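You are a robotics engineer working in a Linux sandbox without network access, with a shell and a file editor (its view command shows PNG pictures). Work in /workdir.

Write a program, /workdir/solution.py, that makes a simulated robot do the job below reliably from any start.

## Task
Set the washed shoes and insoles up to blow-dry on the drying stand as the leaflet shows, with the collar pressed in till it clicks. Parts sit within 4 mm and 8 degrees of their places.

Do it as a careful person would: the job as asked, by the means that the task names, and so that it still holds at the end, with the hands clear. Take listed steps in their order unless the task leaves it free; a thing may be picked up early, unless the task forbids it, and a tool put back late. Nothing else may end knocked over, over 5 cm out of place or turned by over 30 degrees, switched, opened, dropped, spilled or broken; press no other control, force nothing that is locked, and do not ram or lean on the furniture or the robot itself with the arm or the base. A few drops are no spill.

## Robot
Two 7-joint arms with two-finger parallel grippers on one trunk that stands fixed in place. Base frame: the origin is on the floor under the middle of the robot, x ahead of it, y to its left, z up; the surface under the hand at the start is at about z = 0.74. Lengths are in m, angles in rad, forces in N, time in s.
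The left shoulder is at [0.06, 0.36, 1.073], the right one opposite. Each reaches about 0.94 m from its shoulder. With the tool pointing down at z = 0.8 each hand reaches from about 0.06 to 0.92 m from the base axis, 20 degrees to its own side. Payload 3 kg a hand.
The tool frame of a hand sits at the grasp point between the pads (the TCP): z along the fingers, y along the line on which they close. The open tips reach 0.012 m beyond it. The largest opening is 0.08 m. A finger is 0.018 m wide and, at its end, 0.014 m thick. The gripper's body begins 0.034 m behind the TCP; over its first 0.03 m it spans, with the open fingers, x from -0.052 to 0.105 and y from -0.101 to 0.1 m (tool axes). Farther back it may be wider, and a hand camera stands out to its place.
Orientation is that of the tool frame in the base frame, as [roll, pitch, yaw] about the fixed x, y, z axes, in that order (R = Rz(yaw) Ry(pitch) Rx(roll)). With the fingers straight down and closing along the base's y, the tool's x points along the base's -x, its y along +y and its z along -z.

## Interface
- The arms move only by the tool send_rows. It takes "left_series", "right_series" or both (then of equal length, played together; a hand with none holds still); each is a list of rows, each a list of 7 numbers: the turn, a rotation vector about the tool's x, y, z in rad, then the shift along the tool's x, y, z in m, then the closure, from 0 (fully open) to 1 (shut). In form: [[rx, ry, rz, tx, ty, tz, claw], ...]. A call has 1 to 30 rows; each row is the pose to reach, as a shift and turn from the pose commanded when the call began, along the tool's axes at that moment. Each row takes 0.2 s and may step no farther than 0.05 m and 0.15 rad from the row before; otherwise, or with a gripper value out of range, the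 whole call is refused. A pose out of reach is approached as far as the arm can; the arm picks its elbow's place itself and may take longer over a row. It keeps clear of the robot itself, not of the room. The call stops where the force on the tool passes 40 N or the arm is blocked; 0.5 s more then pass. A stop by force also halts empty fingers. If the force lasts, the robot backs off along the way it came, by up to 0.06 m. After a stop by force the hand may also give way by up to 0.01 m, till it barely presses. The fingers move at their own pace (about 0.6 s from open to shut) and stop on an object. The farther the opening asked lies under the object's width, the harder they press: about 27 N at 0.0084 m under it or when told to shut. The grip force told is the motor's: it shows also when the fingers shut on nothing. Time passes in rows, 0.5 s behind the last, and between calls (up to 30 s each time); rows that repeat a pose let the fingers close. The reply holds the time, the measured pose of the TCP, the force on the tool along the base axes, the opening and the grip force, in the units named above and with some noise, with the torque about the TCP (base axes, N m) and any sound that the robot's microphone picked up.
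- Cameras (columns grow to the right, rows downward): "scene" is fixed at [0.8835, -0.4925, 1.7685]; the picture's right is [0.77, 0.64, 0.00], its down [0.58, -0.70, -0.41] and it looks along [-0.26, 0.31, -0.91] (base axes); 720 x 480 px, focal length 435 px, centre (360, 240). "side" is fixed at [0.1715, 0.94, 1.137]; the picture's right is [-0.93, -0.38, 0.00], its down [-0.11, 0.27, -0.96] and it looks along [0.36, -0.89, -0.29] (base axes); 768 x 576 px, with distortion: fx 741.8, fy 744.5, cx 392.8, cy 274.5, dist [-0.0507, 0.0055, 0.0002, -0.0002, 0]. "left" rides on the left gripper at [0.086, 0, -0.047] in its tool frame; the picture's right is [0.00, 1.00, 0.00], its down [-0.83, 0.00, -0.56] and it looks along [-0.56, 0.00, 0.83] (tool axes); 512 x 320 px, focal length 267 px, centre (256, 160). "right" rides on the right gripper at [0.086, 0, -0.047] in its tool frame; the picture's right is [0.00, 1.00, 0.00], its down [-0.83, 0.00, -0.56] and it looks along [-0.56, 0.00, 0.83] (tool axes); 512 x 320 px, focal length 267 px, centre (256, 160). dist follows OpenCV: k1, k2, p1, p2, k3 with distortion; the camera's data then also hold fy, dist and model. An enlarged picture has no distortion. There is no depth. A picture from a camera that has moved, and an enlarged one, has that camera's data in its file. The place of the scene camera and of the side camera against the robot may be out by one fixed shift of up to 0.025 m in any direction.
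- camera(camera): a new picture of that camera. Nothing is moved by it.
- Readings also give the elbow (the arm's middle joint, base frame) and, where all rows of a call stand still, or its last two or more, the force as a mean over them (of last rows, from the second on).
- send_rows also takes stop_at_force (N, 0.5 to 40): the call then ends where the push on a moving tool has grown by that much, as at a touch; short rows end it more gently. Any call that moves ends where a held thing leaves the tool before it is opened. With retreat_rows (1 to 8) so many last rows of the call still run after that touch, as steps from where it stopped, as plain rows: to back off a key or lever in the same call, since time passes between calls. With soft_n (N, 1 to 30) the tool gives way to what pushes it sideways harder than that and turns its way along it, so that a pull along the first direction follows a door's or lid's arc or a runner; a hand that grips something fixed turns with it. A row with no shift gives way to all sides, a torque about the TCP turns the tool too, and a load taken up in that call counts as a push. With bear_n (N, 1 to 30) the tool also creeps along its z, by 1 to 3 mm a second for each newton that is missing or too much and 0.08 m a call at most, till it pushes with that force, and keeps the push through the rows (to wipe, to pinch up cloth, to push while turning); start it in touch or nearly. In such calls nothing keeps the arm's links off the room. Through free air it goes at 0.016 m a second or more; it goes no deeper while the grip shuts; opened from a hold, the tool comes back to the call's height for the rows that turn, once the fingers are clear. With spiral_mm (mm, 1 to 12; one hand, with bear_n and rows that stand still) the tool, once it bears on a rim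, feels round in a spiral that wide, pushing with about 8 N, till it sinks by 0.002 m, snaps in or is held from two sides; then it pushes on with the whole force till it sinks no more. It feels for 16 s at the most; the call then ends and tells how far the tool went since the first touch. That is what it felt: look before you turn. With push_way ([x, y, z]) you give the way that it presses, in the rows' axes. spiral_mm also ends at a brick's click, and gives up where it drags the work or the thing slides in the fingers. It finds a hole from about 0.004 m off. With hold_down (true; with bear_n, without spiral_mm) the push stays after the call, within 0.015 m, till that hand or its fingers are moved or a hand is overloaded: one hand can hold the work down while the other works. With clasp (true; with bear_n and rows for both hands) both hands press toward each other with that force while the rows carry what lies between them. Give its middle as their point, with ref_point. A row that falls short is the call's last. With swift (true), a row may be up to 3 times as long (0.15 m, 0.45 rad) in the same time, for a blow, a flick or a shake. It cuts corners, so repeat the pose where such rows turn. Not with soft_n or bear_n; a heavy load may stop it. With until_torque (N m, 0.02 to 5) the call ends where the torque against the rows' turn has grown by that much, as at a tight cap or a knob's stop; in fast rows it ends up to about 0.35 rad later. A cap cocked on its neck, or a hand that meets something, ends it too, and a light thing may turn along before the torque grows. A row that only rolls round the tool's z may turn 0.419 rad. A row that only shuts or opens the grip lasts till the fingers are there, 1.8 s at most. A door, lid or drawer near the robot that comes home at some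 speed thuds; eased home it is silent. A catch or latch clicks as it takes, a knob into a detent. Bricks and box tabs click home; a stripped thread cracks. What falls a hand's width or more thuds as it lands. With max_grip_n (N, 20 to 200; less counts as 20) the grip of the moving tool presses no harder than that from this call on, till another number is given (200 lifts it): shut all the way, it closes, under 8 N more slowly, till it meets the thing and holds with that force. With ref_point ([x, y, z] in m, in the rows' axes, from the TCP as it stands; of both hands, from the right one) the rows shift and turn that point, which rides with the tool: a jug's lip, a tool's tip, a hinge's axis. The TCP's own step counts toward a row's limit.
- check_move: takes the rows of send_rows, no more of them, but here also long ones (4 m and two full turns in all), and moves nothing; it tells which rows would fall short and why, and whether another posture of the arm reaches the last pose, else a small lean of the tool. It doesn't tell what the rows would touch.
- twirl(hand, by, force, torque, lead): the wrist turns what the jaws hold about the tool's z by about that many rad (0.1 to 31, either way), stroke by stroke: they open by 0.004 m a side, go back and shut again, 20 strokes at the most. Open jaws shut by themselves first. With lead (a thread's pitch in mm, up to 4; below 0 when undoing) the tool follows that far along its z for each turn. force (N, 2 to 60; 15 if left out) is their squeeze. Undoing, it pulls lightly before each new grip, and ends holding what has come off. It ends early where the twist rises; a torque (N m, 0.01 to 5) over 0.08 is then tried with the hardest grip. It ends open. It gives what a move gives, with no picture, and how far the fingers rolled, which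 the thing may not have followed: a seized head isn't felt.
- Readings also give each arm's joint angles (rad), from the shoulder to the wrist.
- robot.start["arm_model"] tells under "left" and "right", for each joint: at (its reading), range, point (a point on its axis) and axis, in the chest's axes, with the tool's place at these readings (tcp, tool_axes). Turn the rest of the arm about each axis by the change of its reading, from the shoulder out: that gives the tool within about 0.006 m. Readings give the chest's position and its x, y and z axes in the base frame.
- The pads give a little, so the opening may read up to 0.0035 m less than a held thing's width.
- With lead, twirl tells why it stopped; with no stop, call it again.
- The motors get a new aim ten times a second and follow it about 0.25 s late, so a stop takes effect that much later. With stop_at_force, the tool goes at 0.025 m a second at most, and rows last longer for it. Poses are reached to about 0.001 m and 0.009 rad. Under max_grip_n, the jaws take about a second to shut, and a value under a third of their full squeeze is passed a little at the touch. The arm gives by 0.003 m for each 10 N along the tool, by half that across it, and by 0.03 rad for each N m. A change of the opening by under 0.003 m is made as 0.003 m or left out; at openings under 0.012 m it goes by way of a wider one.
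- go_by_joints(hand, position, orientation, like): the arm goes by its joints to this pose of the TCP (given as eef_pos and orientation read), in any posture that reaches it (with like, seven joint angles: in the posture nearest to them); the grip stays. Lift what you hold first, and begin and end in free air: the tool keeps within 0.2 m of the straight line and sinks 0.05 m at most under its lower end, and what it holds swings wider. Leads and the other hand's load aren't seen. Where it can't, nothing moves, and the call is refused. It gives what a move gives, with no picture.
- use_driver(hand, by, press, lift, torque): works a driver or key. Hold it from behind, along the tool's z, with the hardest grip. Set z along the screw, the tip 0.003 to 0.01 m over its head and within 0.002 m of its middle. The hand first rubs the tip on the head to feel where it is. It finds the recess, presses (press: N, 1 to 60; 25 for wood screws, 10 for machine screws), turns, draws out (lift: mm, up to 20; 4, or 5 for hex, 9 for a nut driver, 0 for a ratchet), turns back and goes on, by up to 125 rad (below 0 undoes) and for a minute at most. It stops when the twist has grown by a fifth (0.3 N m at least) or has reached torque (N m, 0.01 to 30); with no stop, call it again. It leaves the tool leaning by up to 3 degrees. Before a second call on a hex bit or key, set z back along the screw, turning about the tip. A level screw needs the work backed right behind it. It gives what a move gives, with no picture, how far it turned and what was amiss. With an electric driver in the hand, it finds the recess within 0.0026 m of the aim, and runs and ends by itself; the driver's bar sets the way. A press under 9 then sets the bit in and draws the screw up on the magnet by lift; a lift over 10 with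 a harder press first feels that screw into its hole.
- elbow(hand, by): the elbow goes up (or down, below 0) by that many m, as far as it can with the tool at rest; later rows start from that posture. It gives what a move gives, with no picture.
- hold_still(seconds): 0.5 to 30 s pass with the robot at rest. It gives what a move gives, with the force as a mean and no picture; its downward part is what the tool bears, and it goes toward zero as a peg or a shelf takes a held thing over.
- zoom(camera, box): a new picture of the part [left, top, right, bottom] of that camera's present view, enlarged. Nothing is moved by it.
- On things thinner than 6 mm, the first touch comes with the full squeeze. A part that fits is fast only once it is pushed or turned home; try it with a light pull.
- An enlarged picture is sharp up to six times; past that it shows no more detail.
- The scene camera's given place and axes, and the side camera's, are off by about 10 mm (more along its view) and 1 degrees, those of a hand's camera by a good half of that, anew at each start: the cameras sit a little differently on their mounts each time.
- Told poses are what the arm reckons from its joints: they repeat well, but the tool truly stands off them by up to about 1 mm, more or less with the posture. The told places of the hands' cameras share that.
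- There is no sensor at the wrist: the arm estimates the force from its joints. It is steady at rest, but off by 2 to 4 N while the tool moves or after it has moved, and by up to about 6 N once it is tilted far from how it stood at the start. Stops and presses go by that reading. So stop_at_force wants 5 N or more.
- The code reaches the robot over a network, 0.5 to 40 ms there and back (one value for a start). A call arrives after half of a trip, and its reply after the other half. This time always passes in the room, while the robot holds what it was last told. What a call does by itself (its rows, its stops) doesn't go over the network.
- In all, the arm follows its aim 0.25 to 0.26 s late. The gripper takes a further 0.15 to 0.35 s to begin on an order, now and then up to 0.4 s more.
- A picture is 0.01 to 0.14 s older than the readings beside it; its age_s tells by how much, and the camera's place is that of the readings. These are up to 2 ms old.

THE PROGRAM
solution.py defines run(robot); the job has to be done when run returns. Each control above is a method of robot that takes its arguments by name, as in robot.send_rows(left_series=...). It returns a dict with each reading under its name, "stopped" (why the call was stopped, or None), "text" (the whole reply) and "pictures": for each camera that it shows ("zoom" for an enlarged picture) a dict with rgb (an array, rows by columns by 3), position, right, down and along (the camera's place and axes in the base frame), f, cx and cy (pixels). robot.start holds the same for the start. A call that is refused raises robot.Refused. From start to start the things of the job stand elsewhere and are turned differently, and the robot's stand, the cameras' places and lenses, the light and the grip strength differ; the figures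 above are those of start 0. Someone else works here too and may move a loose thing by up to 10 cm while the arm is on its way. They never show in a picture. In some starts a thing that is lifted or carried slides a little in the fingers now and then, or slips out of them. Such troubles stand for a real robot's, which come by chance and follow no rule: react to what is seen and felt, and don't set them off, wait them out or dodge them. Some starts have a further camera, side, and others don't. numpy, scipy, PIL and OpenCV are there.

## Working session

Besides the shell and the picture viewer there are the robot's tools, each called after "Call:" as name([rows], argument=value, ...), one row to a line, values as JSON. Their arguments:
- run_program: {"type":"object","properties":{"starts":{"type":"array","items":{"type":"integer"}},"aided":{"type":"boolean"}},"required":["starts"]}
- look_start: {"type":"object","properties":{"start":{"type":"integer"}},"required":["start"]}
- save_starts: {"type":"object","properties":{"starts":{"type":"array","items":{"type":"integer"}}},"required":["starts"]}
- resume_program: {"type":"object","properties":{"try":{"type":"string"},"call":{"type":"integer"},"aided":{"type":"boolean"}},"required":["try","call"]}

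Start 0 reads:
time: 0.0
left_eef_pos: [0.5088, 0.1775, 1.0412]
left_orientation: [3.142, 0.0, 3.141]
left_contact_force: [0.0, 0.0, 0.0]
left_ft_torque: [0.0, 0.0, 0.0]
left_finger_gap: 0.08
left_grip_force: 0.0
left_joint angles: [0.29, -0.154, 0.096, 2.327, 0.017, 0.969, 0.374]
left_elbow: [0.089, 0.343, 1.398]
right_eef_pos: [0.6086, -0.2202, 1.0249]
right_orientation: [3.141, 0.0, -3.14]
right_contact_force: [0.0, 0.0, 0.0]
right_ft_torque: [0.0, 0.0, 0.0]
right_finger_gap: 0.08
right_grip_force: 0.0
right_joint angles: [0.175, 0.101, 0.077, 2.066, -0.009, 0.974, 0.255]
right_elbow: [0.1711, -0.334, 1.3789]
chest position: [0.0001, -0.0, 1.0729]
chest axes: [[1.0, 0.0004, 0.0], [-0.0004, 1.0, 0.0], [0.0, 0.0, 1.0]]
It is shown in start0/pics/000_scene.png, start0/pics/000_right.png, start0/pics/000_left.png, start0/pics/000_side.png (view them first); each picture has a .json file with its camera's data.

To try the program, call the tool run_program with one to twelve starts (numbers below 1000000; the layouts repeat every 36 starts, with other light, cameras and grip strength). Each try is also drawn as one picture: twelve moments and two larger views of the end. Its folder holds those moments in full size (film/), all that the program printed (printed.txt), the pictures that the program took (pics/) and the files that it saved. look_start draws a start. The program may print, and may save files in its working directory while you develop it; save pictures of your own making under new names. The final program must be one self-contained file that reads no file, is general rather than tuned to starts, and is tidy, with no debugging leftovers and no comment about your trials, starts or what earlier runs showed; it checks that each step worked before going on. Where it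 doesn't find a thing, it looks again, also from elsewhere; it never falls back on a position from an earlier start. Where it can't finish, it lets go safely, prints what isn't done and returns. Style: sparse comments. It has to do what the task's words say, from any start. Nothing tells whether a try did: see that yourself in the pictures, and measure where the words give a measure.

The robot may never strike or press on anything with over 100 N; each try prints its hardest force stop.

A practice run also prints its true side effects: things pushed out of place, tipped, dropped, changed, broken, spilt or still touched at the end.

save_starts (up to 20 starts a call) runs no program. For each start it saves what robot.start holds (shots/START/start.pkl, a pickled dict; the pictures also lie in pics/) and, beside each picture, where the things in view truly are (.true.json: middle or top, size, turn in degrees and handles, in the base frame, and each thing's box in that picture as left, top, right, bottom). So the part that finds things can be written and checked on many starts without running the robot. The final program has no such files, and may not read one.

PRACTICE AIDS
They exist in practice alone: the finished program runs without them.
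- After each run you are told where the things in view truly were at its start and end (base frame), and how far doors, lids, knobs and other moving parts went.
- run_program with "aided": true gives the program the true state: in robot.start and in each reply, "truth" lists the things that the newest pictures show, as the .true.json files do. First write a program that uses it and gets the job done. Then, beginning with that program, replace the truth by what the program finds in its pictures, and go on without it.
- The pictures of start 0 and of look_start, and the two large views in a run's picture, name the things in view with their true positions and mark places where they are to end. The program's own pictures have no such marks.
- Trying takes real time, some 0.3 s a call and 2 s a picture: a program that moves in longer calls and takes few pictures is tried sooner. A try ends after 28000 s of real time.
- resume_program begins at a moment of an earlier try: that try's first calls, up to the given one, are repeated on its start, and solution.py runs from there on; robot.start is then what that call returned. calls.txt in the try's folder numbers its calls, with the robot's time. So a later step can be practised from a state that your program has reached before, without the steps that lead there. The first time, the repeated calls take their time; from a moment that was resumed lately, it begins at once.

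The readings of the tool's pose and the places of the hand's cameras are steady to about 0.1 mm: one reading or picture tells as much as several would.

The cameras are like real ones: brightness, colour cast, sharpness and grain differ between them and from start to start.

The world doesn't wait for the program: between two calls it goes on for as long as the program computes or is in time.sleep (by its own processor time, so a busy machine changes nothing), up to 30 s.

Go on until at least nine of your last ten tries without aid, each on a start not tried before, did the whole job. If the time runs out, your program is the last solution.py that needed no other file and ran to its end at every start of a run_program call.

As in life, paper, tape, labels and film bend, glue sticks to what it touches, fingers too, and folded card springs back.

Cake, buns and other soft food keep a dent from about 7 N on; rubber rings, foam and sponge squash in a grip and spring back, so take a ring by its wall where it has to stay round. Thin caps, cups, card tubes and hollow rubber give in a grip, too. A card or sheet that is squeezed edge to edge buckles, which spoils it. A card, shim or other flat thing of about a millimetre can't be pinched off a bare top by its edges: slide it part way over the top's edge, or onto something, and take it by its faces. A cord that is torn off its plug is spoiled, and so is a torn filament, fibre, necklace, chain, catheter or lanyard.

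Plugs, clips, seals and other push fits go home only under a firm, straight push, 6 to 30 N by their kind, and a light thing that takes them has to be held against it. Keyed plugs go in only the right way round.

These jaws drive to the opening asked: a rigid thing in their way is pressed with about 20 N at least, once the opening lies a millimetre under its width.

```bash
cd /workdir; ls -laR . | head -60; nproc; free -g; python3 -c "import numpy, scipy, cv2, PIL; print(numpy.__version__, scipy.__version__, cv2.__version__, PIL.__version__)"; python3 --version
```

```text
.:
total 16
drwxr-xr-x  4 agent agent 4096 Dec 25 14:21 .
drwxr-xr-x 22 root  root  4096 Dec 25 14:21 ..
drwxr-xr-x  2 agent agent 4096 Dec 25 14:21 pics
drwxr-xr-x  3 agent agent 4096 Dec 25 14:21 start0

./pics:
total 8
drwxr-xr-x 2 agent agent 4096 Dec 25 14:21 .
drwxr-xr-x 4 agent agent 4096 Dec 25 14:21 ..

./start0:
total 12
drwxr-xr-x 3 agent agent 4096 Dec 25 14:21 .
drwxr-xr-x 4 agent agent 4096 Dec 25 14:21 ..
drwxr-xr-x 2 agent agent 4096 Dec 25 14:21 pics

./start0/pics:
total 1620
drwxr-xr-x 2 agent agent   4096 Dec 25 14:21 .
drwxr-xr-x 3 agent agent   4096 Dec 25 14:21 ..
-rw-r--r-- 1 agent agent    193 Jan  1  1970 000_left.json
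-rw-r--r-- 1 agent agent 245112 Jan  1  1970 000_left.png
-rw-r--r-- 1 agent agent    194 Jan  1  1970 000_right.json
-rw-r--r-- 1 agent agent 202681 Jan  1  1970 000_right.png
-rw-r--r-- 1 agent agent    198 Jan  1  1970 000_scene.json
-rw-r--r-- 1 agent agent 536042 Jan  1  1970 000_scene.png
-rw-r--r-- 1 agent agent    275 Jan  1  1970 000_side.json
-rw-r--r-- 1 agent agent 646116 Jan  1  1970 000_side.png
2
               total        used        free      shared  buff/cache   available
Mem:               3           0           3           0           0           3
Swap:              0           0           0
2.3.5 1.16.1 4.12.0 12.3.0
Python 3.13.15
```

View /workdir/start0/pics/000_scene.png

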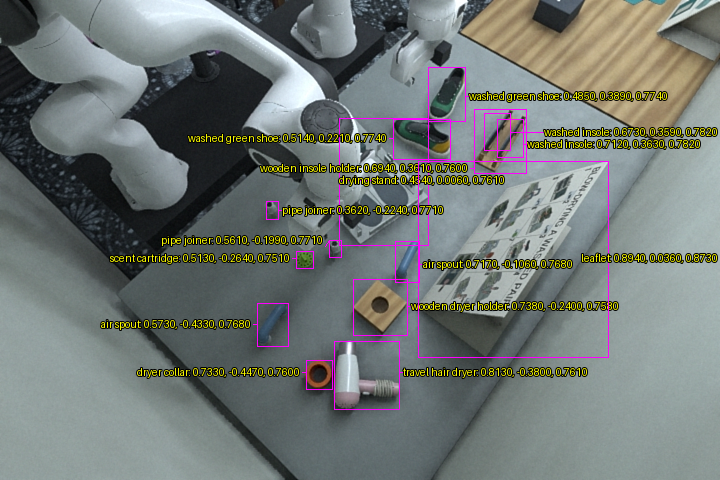

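View /workdir/start0/pics/000_right.png

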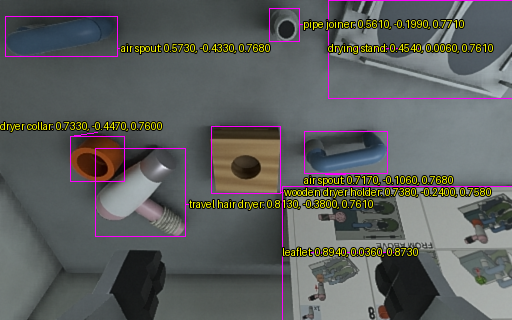

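View /workdir/start0/pics/000_left.png

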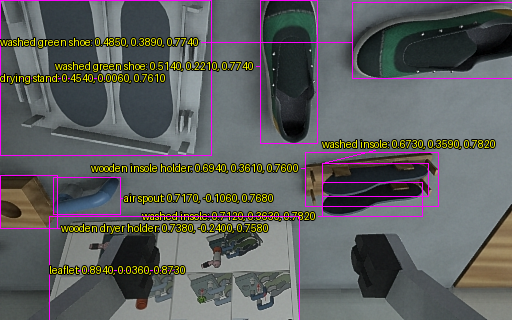

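View /workdir/start0/pics/000_side.png

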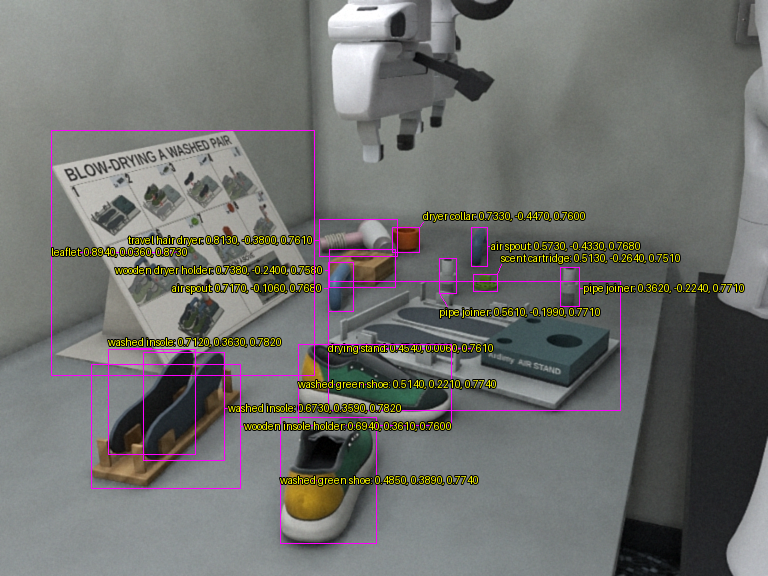

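```bash
cd /workdir; cat start0/pics/*.json; cat > solution.py <<'EOF'
import numpy as np
def run(robot):
    s = robot.start
    for k, v in s.items():
        if k == 'pictures':
            for c, p in v.items():
                print(c, {a: (b if a != 'rgb' else b.shape) for a, b in p.items()})
        else:
            print(k, ':', v)
    print([m for m in dir(robot) if not m.startswith('_')])
    r = robot.zoom(camera='side', box=[40, 120, 330, 380])
    print(r['text'])
    print({a: (b if a != 'rgb' else b.shape) for a, b in r['pictures']['zoom'].items()})
    robot.zoom(camera='side', box=[80, 160, 200, 260])
    robot.zoom(camera='side', box=[170, 140, 290, 240])
    robot.zoom(camera='side', box=[110, 220, 230, 340])
    robot.zoom(camera='side', box=[200, 200, 320, 320])
    robot.zoom(camera='side', box=[320, 250, 630, 420])
    robot.zoom(camera='scene', box=[420, 150, 620, 360])
EOF
```

```text
{"position": [0.4224, 0.1774, 1.0877], "right": [-0.0001, 1.0, 0.0002], "down": [0.8271, -0.0, 0.5621], "along": [0.5621, 0.0002, -0.8271], "f": 266.7, "cx": 256.0, "cy": 160.0, "age_s": 0.124}{"position": [0.523, -0.2197, 1.0731], "right": [-0.001, 1.0, -0.0002], "down": [0.8268, 0.0008, 0.5625], "along": [0.5625, 0.0004, -0.8268], "f": 266.7, "cx": 256.0, "cy": 160.0, "age_s": 0.09}{"position": [0.8835, -0.4925, 1.7685], "right": [0.7688, 0.6395, 0.0], "down": [0.5835, -0.7015, -0.4093], "along": [-0.2617, 0.3147, -0.9124], "f": 435.0, "cx": 360.0, "cy": 240.0, "age_s": 0.094}{"position": [0.1715, 0.94, 1.137], "right": [-0.9264, -0.3766, 0.0], "down": [-0.1098, 0.2699, -0.9566], "along": [0.3603, -0.8862, -0.2914], "f": 741.8, "cx": 392.8, "cy": 274.5, "fy": 744.5, "dist": [-0.0507, 0.0055, 0.0002, -0.0002, 0], "model": "radial", "age_s": 0.118}
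```

Call:
run_program(starts=[0], aided=true)

```text
start 0: the program ran to its end; ended at 0 s after 7 calls; force stops 0; side effects: none; picture: runs/001_start0/film.png
truly, at the start (base frame, m): drying stand middle [0.454, 0.006, 0.761], turned 167.0 degrees; washed green shoe middle [0.485, 0.389, 0.774], turned 102.0 degrees; washed insole middle [0.673, 0.359, 0.782], turned -83.0 degrees; pipe joiner middle [0.561, -0.199, 0.771], turned 19.0 degrees; air spout middle [0.573, -0.433, 0.768], turned -80.0 degrees; washed green shoe middle [0.514, 0.221, 0.774], turned 5.0 degrees; washed insole middle [0.712, 0.363, 0.782], turned -83.0 degrees; pipe joiner middle [0.362, -0.224, 0.771], turned -17.0 degrees; air spout middle [0.717, -0.106, 0.768], turned -76.0 degrees; scent cartridge middle [0.513, -0.264, 0.751], turned -13.0 degrees; travel hair dryer middle [0.813, -0.38, 0.761], turned 40.0 degrees; dryer collar middle [0.733, -0.447, 0.76], turned 90.0 degrees; wooden dryer holder middle [0.738, -0.24, 0.758], turned -90.0 degrees; wooden insole holder middle [0.694, 0.361, 0.76], turned -83.0 degrees; leaflet middle [0.894, 0.036, 0.873], turned -88.0 degrees
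truly, at the end (base frame, m): drying stand middle [0.454, 0.006, 0.761], turned 167.0 degrees; washed green shoe middle [0.485, 0.389, 0.774], turned 102.0 degrees; washed insole middle [0.673, 0.359, 0.782], turned -83.0 degrees; pipe joiner middle [0.561, -0.199, 0.771], turned 19.0 degrees; air spout middle [0.573, -0.433, 0.768], turned -80.0 degrees; washed green shoe middle [0.514, 0.221, 0.774], turned 5.0 degrees; washed insole middle [0.712, 0.363, 0.782], turned -83.0 degrees; pipe joiner middle [0.362, -0.224, 0.771], turned -17.0 degrees; air spout middle [0.717, -0.106, 0.768], turned -76.0 degrees; scent cartridge middle [0.513, -0.264, 0.751], turned -13.0 degrees; travel hair dryer middle [0.813, -0.38, 0.761], turned 40.0 degrees; dryer collar middle [0.733, -0.447, 0.76], turned 90.0 degrees; wooden dryer holder middle [0.738, -0.24, 0.758], turned -90.0 degrees; wooden insole holder middle [0.694, 0.361, 0.76], turned -83.0 degrees; leaflet middle [0.894, 0.036, 0.873], turned -88.0 degrees
.4224, 0.1774, 1.0877]), 'right': array([-1.e-04,  1.e+00,  2.e-04]), 'down': array([ 0.8271, -0.    ,  0.5621]), 'along': array([ 5.621e-01,  2.000e-04, -8.271e-01]), 'f': 266.7, 'cx': 256.0, 'cy': 160.0, 'age_s': 0.124, 'rgb': (320, 512, 3)}
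side {'position': array([0.1715, 0.94  , 1.137 ]), 'right': array([-0.9264, -0.3766,  0.    ]), 'down': array([-0.1098,  0.2699, -0.9566]), 'along': array([ 0.3603, -0.8862, -0.2914]), 'f': 741.8, 'cx': 392.8, 'cy': 274.5, 'fy': 744.5, 'dist': array([-0.0507,  0.0055,  0.0002, -0.0002,  0.    ]), 'model': 'radial', 'age_s': 0.118, 'rgb': (576, 768, 3)}
arm_model : {'left': {'at': [0.2892, -0.15341, 0.09512, 2.32583, 0.01728, 0.96883, 0.3735], 'range': [[-2.86234, 2.86234], [-1.72788, 1.72788], [-2.86234, 2.86234], [0.10472, 3.03687], [-2.86234, 2.86234], [-0.57596, 3.12414], [-3.64774, 2.07694]], 'point': [[0.06, 0.36, 0.0], [0.06, 0.36, 0.0], [0.0137, 0.3738, 0.3123], [0.0893, 0.3431, 0.3248], [0.4269, 0.2093, 0.1753], [0.4269, 0.2093, 0.1753], [0.5088, 0.1773, 0.0683]], 'axis': [[0.0, 0.0, -1.0], [0.2851, 0.9585, 0.0], [0.1465, -0.0436, -0.9882], [0.3739, 0.9274, 0.0145], [-0.7673, 0.3005, 0.5665], [0.3648, 0.9311, 0.0003], [0.0002, -0.0004, 1.0]], 'slides': [False, False, False, False, False, False, False], 'tcp': [0.5088, 0.1773, -0.0317], 'tool_axes': [[-1.0, 0.0, 0.0002], [0.0, 1.0, 0.0004], [-0.0002, 0.0004, -1.0]]}, 'right': {'at': [0.17401, 0.10053, 0.07697, 2.06664, -0.00925, 0.97424, 0.25517], 'range': [[-2.86234, 2.86234], [-1.72788, 1.72788], [-2.86234, 2.86234], [0.10472, 3.03687], [-2.86234, 2.86234], [-0.57596, 3.12414], [-3.64774, 2.07694]], 'point': [[0.06, -0.36, 0.0], [0.06, -0.36, 0.0], [0.0912, -0.3545, 0.3144], [0.1707, -0.3341, 0.3061], [0.5232, -0.2426, 0.1588], [0.5232, -0.2426, 0.1588], [0.6083, -0.2204, 0.0518]], 'axis': [[0.0, 0.0, 1.0], [-0.1732, 0.9849, 0.0], [0.0989, 0.0174, 0.9949], [-0.2481, 0.9687, 0.0077], [0.8005, 0.2095, -0.5615], [-0.2532, 0.9674, 0.0], [0.0004, 0.0001, -1.0]], 'slides': [False, False, False, False, False, False, False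], 'tcp': [0.6084, -0.2203, -0.0482], 'tool_axes': [[-1.0, -0.0008, -0.0004], [-0.0008, 1.0, 0.0001], [0.0004, 0.0001, -1.0]]}}
['Refused', 'start']
2.19 times; it has an f, cx and cy of its own
{'position': array([0.1715, 0.94  , 1.137 ]), 'right': array([-0.9264, -0.3766,  0.    ]), 'down': array([-0.1098,  0.2699, -0.9566]), 'along': array([ 0.3603, -0.8862, -0.2914]), 'f': 1628.1, 'cx': 845.3, 'cy': 342.5, 'age_s': 0.111, 'rgb': (576, 768, 3)}
```

```bash
cd /workdir; ls -R runs | head -60; cat runs/001_start0/printed.txt | cut -c1-3000; cat runs/001_start0/calls.txt
```

```text
runs:
001_start0

runs/001_start0:
calls.txt
film
film.png
pics
printed.txt
solution.py

runs/001_start0/film:
00_0s.png
01_0s.png
02_0s.png
03_0s.png
04_0s.png
05_0s.png
06_0s.png
07_0s.png
08_0s.png
09_0s.png
10_0s.png
11_0s.png

runs/001_start0/pics:
000_left.json
000_left.png
000_right.json
000_right.png
000_scene.json
000_scene.png
000_side.json
000_side.png
001_zoom.json
001_zoom.png
002_zoom.json
002_zoom.png
003_zoom.json
003_zoom.png
004_zoom.json
004_zoom.png
005_zoom.json
005_zoom.png
006_zoom.json
006_zoom.png
007_zoom.json
007_zoom.png
stopped : None
text : time: 0.0
left_eef_pos: [0.5088, 0.1775, 1.0412]
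left_orientation: [3.142, 0.0, 3.141]
left_contact_force: [0.0, 0.0, 0.0]
left_ft_torque: [0.0, 0.0, 0.0]
left_finger_gap: 0.08
left_grip_force: 0.0
left_joint angles: [0.29, -0.154, 0.096, 2.327, 0.017, 0.969, 0.374]
left_elbow: [0.089, 0.343, 1.398]
right_eef_pos: [0.6086, -0.2202, 1.0249]
right_orientation: [3.141, 0.0, -3.14]
right_contact_force: [0.0, 0.0, 0.0]
right_ft_torque: [0.0, 0.0, 0.0]
right_finger_gap: 0.08
right_grip_force: 0.0
right_joint angles: [0.175, 0.101, 0.077, 2.066, -0.009, 0.974, 0.255]
right_elbow: [0.1711, -0.334, 1.3789]
chest position: [0.0001, -0.0, 1.0729]
chest axes: [[1.0, 0.0004, 0.0], [-0.0004, 1.0, 0.0], [0.0, 0.0, 1.0]]
time : 0.0
left_eef_pos : [0.5088, 0.1775, 1.0412]
left_orientation : [3.142, 0.0, 3.141]
left_contact_force : [0.0, 0.0, 0.0]
left_ft_torque : [0.0, 0.0, 0.0]
left_finger_gap : 0.08
left_grip_force : 0.0
left_joint angles : [0.29, -0.154, 0.096, 2.327, 0.017, 0.969, 0.374]
left_elbow : [0.089, 0.343, 1.398]
right_eef_pos : [0.6086, -0.2202, 1.0249]
right_orientation : [3.141, 0.0, -3.14]
right_contact_force : [0.0, 0.0, 0.0]
right_ft_torque : [0.0, 0.0, 0.0]
right_finger_gap : 0.08
right_grip_force : 0.0
right_joint angles : [0.175, 0.101, 0.077, 2.066, -0.009, 0.974, 0.255]
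right_elbow : [0.1711, -0.334, 1.3789]
chest position : [0.0001, -0.0, 1.0729]
chest axes : [[1.0, 0.0004, 0.0], [-0.0004, 1.0, 0.0], [0.0, 0.0, 1.0]]
truth : [{'name': 'drying stand', 'centre': [0.454, 0.006, 0.761], 'size': [0.34, 0.23, 0.042], 'yaw': 167.0, 'tilt': 0, 'foot_top_z': [0.74, 0.782]}, {'name': 'washed green shoe', 'centre': [0.485, 0.389, 0.774], 'size': [0.185, 0.067, 0.068], 'yaw': 102.0, 'tilt': 0, 'foot_top_z': [0.74, 0.808]}, {'name': 'washed insole', 'centre': [0.673, 0.359, 0.782], 'size': [0.164, 0.004, 0.063], 'yaw': -83.0, 'tilt': 3, 'foot_top_z': [0.75, 0.813]}, {'name': 'pipe joiner', 'centre': [0.561, -0.199, 0.771], 'size': [0.029, 0.029, 0.062], 'yaw': 19.0, 'tilt': 0, 'foot_top_z': [0.74, 0.802]}, {'name': 'air spout', 'centre': [0.573, -0.433, 0.768], 'size': [0.103, 0.028, 0.057], 'yaw': -80.0, 'tilt': 0, 'foot_top_z': [0.74, 0.797]}, {'name': 'washed green shoe', 'centre': [0.514, 0.221, 0.774], 'size': [0.185, 0.067, 0.068], 'yaw': 5.0, 'tilt': 0, 'foot_top_z': [0.74, 0.808]}, {'name': 'washed insole', 'centre': [0.712, 0.363, 0.782], 'size': [0.164, 0.004, 0.063], 'yaw': -83.0, 'tilt': 3, 'foot_top_z': [0.75, 0.813]}, {'name': 'pipe joiner', 'centre': [0.362, -0.224, 0.771], 'size': [0.029, 0.029, 0.062], 'yaw': -17.0, 'tilt': 0, 'foot_top_z': [0.74, 0.802]}, {'name': 'air spout', 'centre': [0.717, -0.106, 0.768], 'size': [0.103, 0.028, 0.057], 'yaw': -76.0, 'tilt': 0, 'foot_top_z': [0.74, 0.797]}, {'name': 'scent cartridge', 'centre': [0.513, -0.264, 0.751], 'size': [0.044, 0.044, 0.023], 'yaw': -13.0, 'tilt': 0, 'foot_top_z': [0.74, 0.763]}, {'name': 'travel hair dryer', 'centre': [0.813, -0.38, 0.761], 'size': [0.141, 0.056, 0.14], 'yaw': 40.0, 'tilt': 85, 'foot_top_z': [0.72, 0.803]}, {'name': 'dryer collar', 'centre': [0.733, -0.447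, 0.76], 'size': [0.056, 0.056, 0.04], 'yaw': 90.0, 'tilt': 0, 'foot_top_z': [0.74, 0.78]}, {'name': 'wooden dryer holder', 'centre': [0.738, -0.24, 0.758], 'size': [0.09, 0.09, 0.036], 'yaw': -90.0, 'tilt': 0, 'foot_top_z': [0.74, 0.776]}, {'name': 'wooden insole holder', 'centre': [0.694, 0.361, 0.76], 'size': [0.2, 0.064, 0.04], 'yaw': -83.0, 'tilt': 0, 'foot_top_z': [0.74, 0.78]}, {'name': 'leaflet', 'centre': [0.894, 0.036, 0.873], 'size': [0.42, 0.193, 0.265], 'yaw': -88.0, 'tilt': 0, 'foot_top_z': [0.74, 1.005]}]
scene {'position': array([ 0.8835, -0.4925,  1.7685]), 'right': array([0.7688, 0.6395, 0.    ]), 'down': array([ 0.5835, -0.7015, -0.4093]), 'along': array([-0.2617,  0.3147, -0.9124]), 'f': 435.0, 'cx': 360.0, 'cy': 240.0, 'age_s': 0.094, 'rgb': (480, 720, 3)}
right {'position': array([ 0.523 , -0.2197,  1.0731]), 'right': array([-1.e-03,  1.e+00, -2.e-04]), 'down': array([8.268e-01, 8.000e-04, 5.625e-01]), 'along': array([ 5.625e-01,  4.000e-04, -8.268e-01]), 'f': 266.7, 'cx': 256.0, 'cy': 160.0, 'age_s': 0.09, 'rgb': (320, 512, 3)}
left {'position': array([0.4224, 0.1774, 1.0877]), 'right': array([-1.e-04,  1.e+00,  2.e-04]), 'down': array([ 0.8271, -0.    ,  0.5621]), 'along': array([ 5.621e-01,  2.000e-04, -8.271e-01]), 'f': 266.7, 'cx': 256.0, 'cy': 160.0, 'age_s': 0.124, 'rgb': (320, 512, 3)}
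side {'position': array([0.1715, 0.94  , 1.137 ]), 'right': array([-0.9264, -0.3766,  0.    ]), 'down': array([-0.1098,  0.2699, -0.9566]), 'along': array([ 0.3603, -0.8862, -0.2914]), 'f': 741.8, 'cx': 392.8, 'cy': 274.5, 'fy': 744.5, 'dist': array([-0.0507,  0.0055,  0.0002, -0.0002,  0.    ]), 'model': 'radial', 'age_s': 0.118, 'rgb': (576, 768, 3)}
arm_model : {'left': {'at': [0.2892, -0.15341, 0.09512, 2.32583, 0.01728, 0.96883, 0.3735], 'range': [[-2.86234, 2.86234], [-1.72788, 1.72788], [-2.86234, 2.86234], [0.10472, 3.03687], [-2.86234, 2.86234], [-0.57596, 3.12414], [-3.64774, 2.07694]], 'point': [[0.06, 0.36, 0.0], [0.06, 0.36, 0.0], [0.0137, 0.3738, 0.3123], [0.0893, 0.3431, 0.3248], [0.4269, 0.2093, 0.1753], [0.4269, 0.2093, 0.1753], [0.5088, 0.1773, 0.0683]], 'axis': [[0.0, 0.0, -1.0], [0.2851, 0.9585, 0.0], [0.1465, -0.0436, -0.9882], [0.3739, 0.9274, 0.0145], [-0.7673, 0.3005, 0.5665], [0.3648, 0.9311, 0.0003], [0.0002, -0.0004, 1.0]], 'slides': [False, False, False, False, False, False, False], 'tcp': [0.5088, 0.1773, -0.0317], 'tool_axes': [[-1.0, 0.0, 0.0002], [0.0, 1.0, 0.0004], [-0.0002, 0.0004, -1.0]]}, 'right': {'at': [0.17401, 0.10053, 0.07697, 2.06664, -0.00925, 0.97424, 0.25517], 'range': [[-2.86234, 2.86234], [-1.72788, 1.72788], [-2.86234, 2.86234], [0.10472, 3.03687], [-2.86234, 2.86234], [-0.57596, 3.12414], [-3.64774, 2.07694]], 'point': [[0.06, -0.36, 0.0], [0.06, -0.36, 0.0], [0.0912, -0.3545, 0.3144], [0.1707, -0.3341, 0.3061], [0.5232, -0.2426, 0.1588], [0.5232, -0.2426, 0.1588], [0.6083, -0.2204, 0.0518]], 'axis': [[0.0, 0.0, 1.0], [-0.1732, 0.9849, 0.0], [0.0989, 0.0174, 0.9949], [-0.2481, 0.9687, 0.0077], [0.8005, 0.2095, -0.5615], [-0.2532, 0.9674, 0.0], [0.0004, 0.0001, -1.0]], 'slides': [False, False, False, False, False, False, False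], 'tcp': [0.6084, -0.2203, -0.0482], 'tool_axes': [[-1.0, -0.0008, -0.0004], [-0.0008, 1.0, 0.0001], [0.0004, 0.0001, -1.0]]}}
['Refused', 'start']
2.19 times; it has an f, cx and cy of its own
{'position': array([0.1715, 0.94  , 1.137 ]), 'right': array([-0.9264, -0.3766,  0.    ]), 'down': array([-0.1098,  0.2699, -0.9566]), 'along': array([ 0.3603, -0.8862, -0.2914]), 'f': 1628.1, 'cx': 845.3, 'cy': 342.5, 'age_s': 0.111, 'rgb': (576, 768, 3)}
1 0.1 s zoom
2 0.1 s zoom
3 0.1 s zoom
4 0.2 s zoom
5 0.2 s zoom
6 0.3 s zoom
7 0.3 s zoom
```

View /workdir/runs/001_start0/pics/001_zoom.png

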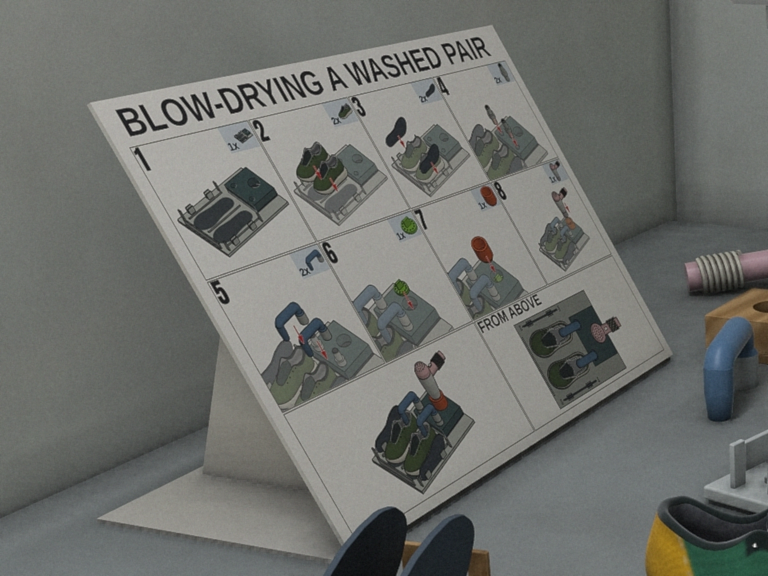

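View /workdir/runs/001_start0/pics/006_zoom.png

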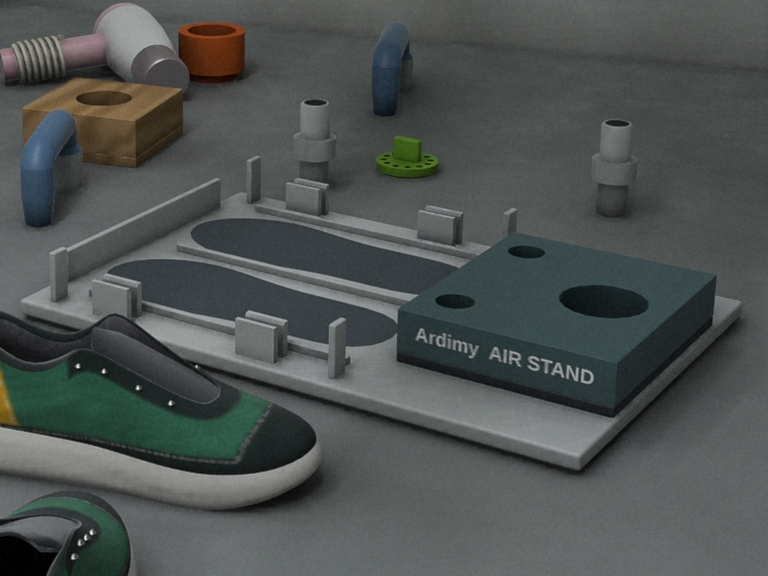

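View /workdir/runs/001_start0/film.png

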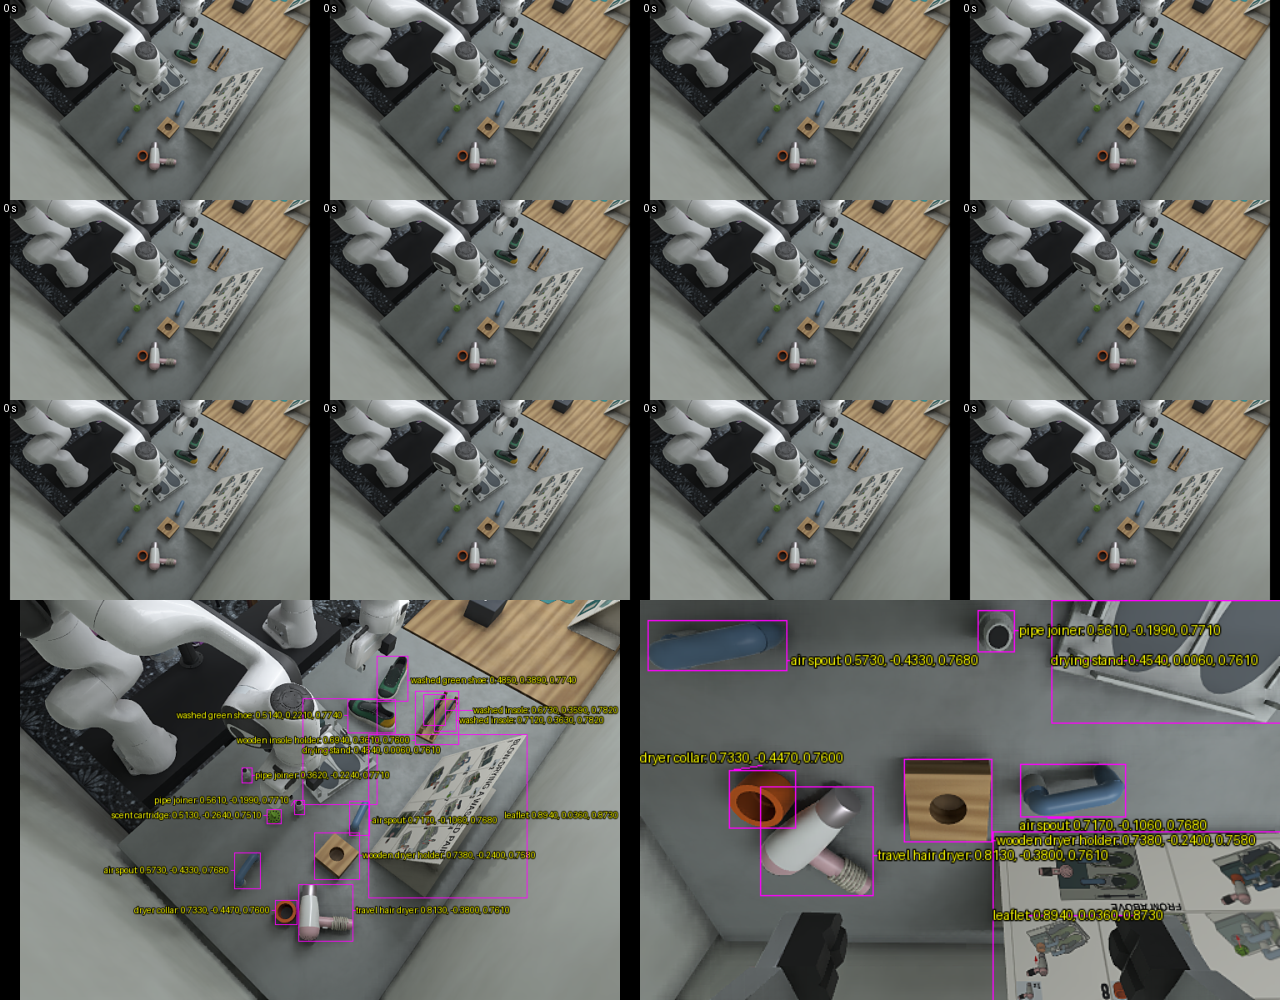

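Call:
save_starts(starts=[0,1,2,3,4,5,6,7,8,9,10,11])

```text
shots/0: start.pkl, pics/000_scene.true.json, pics/000_right.true.json, pics/000_left.true.json, pics/000_side.true.json
shots/1: start.pkl, pics/000_scene.true.json, pics/000_right.true.json, pics/000_left.true.json, pics/000_side.true.json
shots/2: start.pkl, pics/000_scene.true.json, pics/000_right.true.json, pics/000_left.true.json, pics/000_side.true.json
shots/3: start.pkl, pics/000_scene.true.json, pics/000_right.true.json, pics/000_left.true.json, pics/000_side.true.json
shots/4: start.pkl, pics/000_scene.true.json, pics/000_right.true.json, pics/000_left.true.json, pics/000_side.true.json
shots/5: start.pkl, pics/000_scene.true.json, pics/000_right.true.json, pics/000_left.true.json, pics/000_side.true.json
shots/6: start.pkl, pics/000_scene.true.json, pics/000_right.true.json, pics/000_left.true.json, pics/000_side.true.json
shots/7: start.pkl, pics/000_scene.true.json, pics/000_right.true.json, pics/000_left.true.json, pics/000_side.true.json
shots/8: start.pkl, pics/000_scene.true.json, pics/000_right.true.json, pics/000_left.true.json, pics/000_side.true.json
shots/9: start.pkl, pics/000_scene.true.json, pics/000_right.true.json, pics/000_left.true.json, pics/000_side.true.json
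shots/10: start.pkl, pics/000_scene.true.json, pics/000_right.true.json, pics/000_left.true.json, pics/000_side.true.json
shots/11: start.pkl, pics/000_scene.true.json, pics/000_right.true.json, pics/000_left.true.json, pics/000_side.true.json
```

```bash
cd /workdir; ls shots/1 shots/1/pics; cat shots/1/pics/000_scene.true.json | head -c 2500; mkdir -p tmp tools; cat > tools/mont.py <<'EOF'
import sys, numpy as np, cv2
def mont(files, cols, out, scale=1.0, labels=None):
    ims=[cv2.imread(f) if isinstance(f,str) else f for f in files]
    ims=[cv2.resize(i,None,fx=scale,fy=scale,interpolation=cv2.INTER_AREA if scale<1 else cv2.INTER_CUBIC) for i in ims]
    h=max(i.shape[0] for i in ims); w=max(i.shape[1] for i in ims)
    rows=(len(ims)+cols-1)//cols
    M=np.zeros((rows*h,cols*w,3),np.uint8)
    for k,i in enumerate(ims):
        r,c=divmod(k,cols)
        M[r*h:r*h+i.shape[0],c*w:c*w+i.shape[1]]=i
        lab = labels[k] if labels else (files[k][-32:] if isinstance(files[k],str) else str(k))
        cv2.putText(M,lab,(c*w+4,r*h+14),cv2.FONT_HERSHEY_SIMPLEX,0.45,(0,255,255),1)
    cv2.imwrite(out,M)
if __name__=='__main__':
    mont(sys.argv[4:],int(sys.argv[2]),sys.argv[1],float(sys.argv[3]))
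EOF
python3 tools/mont.py tmp/a.png 2 1 shots/{1,2,3,4,5,6}/pics/000_scene.png; python3 tools/mont.py tmp/b.png 2 1 shots/{7,8,9,10,11,0}/pics/000_scene.png
```

```text
shots/1:
pics
start.pkl

shots/1/pics:
000_left.json
000_left.png
000_left.true.json
000_right.json
000_right.png
000_right.true.json
000_scene.json
000_scene.png
000_scene.true.json
000_side.json
000_side.png
000_side.true.json
{"time_s": 0.0, "things": [{"name": "drying stand", "centre": [0.676, -0.043, 0.761], "size": [0.34, 0.23, 0.042], "yaw": -94.0, "tilt": 0, "foot_top_z": [0.74, 0.782], "box": [246, 166, 429, 305]}, {"name": "washed green shoe", "centre": [0.442, 0.276, 0.774], "size": [0.185, 0.067, 0.068], "yaw": 86.0, "tilt": 0, "foot_top_z": [0.74, 0.808], "box": [323, 349, 406, 453]}, {"name": "washed insole", "centre": [0.764, 0.294, 0.782], "size": [0.164, 0.004, 0.063], "yaw": -93.0, "tilt": 3, "foot_top_z": [0.75, 0.813], "box": [156, 274, 228, 353]}, {"name": "pipe joiner", "centre": [0.627, -0.291, 0.771], "size": [0.029, 0.029, 0.062], "yaw": 7.0, "tilt": 0, "foot_top_z": [0.74, 0.802], "box": [409, 153, 422, 179]}, {"name": "air spout", "centre": [0.588, -0.534, 0.768], "size": [0.103, 0.028, 0.057], "yaw": -28.0, "tilt": 0, "foot_top_z": [0.74, 0.797], "box": [452, 110, 484, 143]}, {"name": "washed green shoe", "centre": [0.639, 0.277, 0.774], "size": [0.185, 0.067, 0.068], "yaw": -63.0, "tilt": 0, "foot_top_z": [0.74, 0.808], "box": [235, 287, 286, 395]}, {"name": "washed insole", "centre": [0.804, 0.292, 0.782], "size": [0.164, 0.004, 0.063], "yaw": -93.0, "tilt": 3, "foot_top_z": [0.75, 0.813], "box": [139, 265, 211, 342]}, {"name": "pipe joiner", "centre": [0.45, -0.309, 0.771], "size": [0.029, 0.029, 0.062], "yaw": 118.0, "tilt": 0, "foot_top_z": [0.74, 0.802], "box": [484, 170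, 499, 198]}, {"name": "air spout", "centre": [0.467, -0.064, 0.768], "size": [0.103, 0.028, 0.057], "yaw": 178.0, "tilt": 0, "foot_top_z": [0.74, 0.797], "box": [416, 231, 466, 271]}, {"name": "scent cartridge", "centre": [0.538, -0.296, 0.751], "size": [0.044, 0.044, 0.023], "yaw": 53.0, "tilt": 0, "foot_top_z": [0.74, 0.763], "box": [441, 177, 460, 192]}, {"name": "travel hair dryer", "centre": [0.765, -0.454, 0.761], "size": [0.141, 0.056, 0.14], "yaw": 96.0, "tilt": 85, "foot_top_z": [0.72, 0.803], "box": [368, 103, 426, 140]}, {"name": "dryer collar", "centre": [0.591, -0.429, 0.76], "size": [0.056, 0.056, 0.04], "yaw": -85.0, "tilt": 0, "foot_top_z": [0.74, 0.78], "box": [440, 134, 464, 158]}, {"name": "wooden dryer holder", "centre": [0.738, -0.29, 0.758], "size": [0.09, 0.09, 0.036], "yaw": -90.0, "tilt": 0, "foot_top_z": [0.74, 0.776], "box": [348, 139, 398, 175]}, {"name": "wooden insole holder", "centre": [0.785, 0.293, 0.76], "size": [0.2, 0.064, 0.04], "yaw": -93.0, "tilt": 0, "foot_top_z": [0.74, 0.78], "box": [130, 268, 243, 371]}, {"name": "leaflet", "centre": [0.9
```

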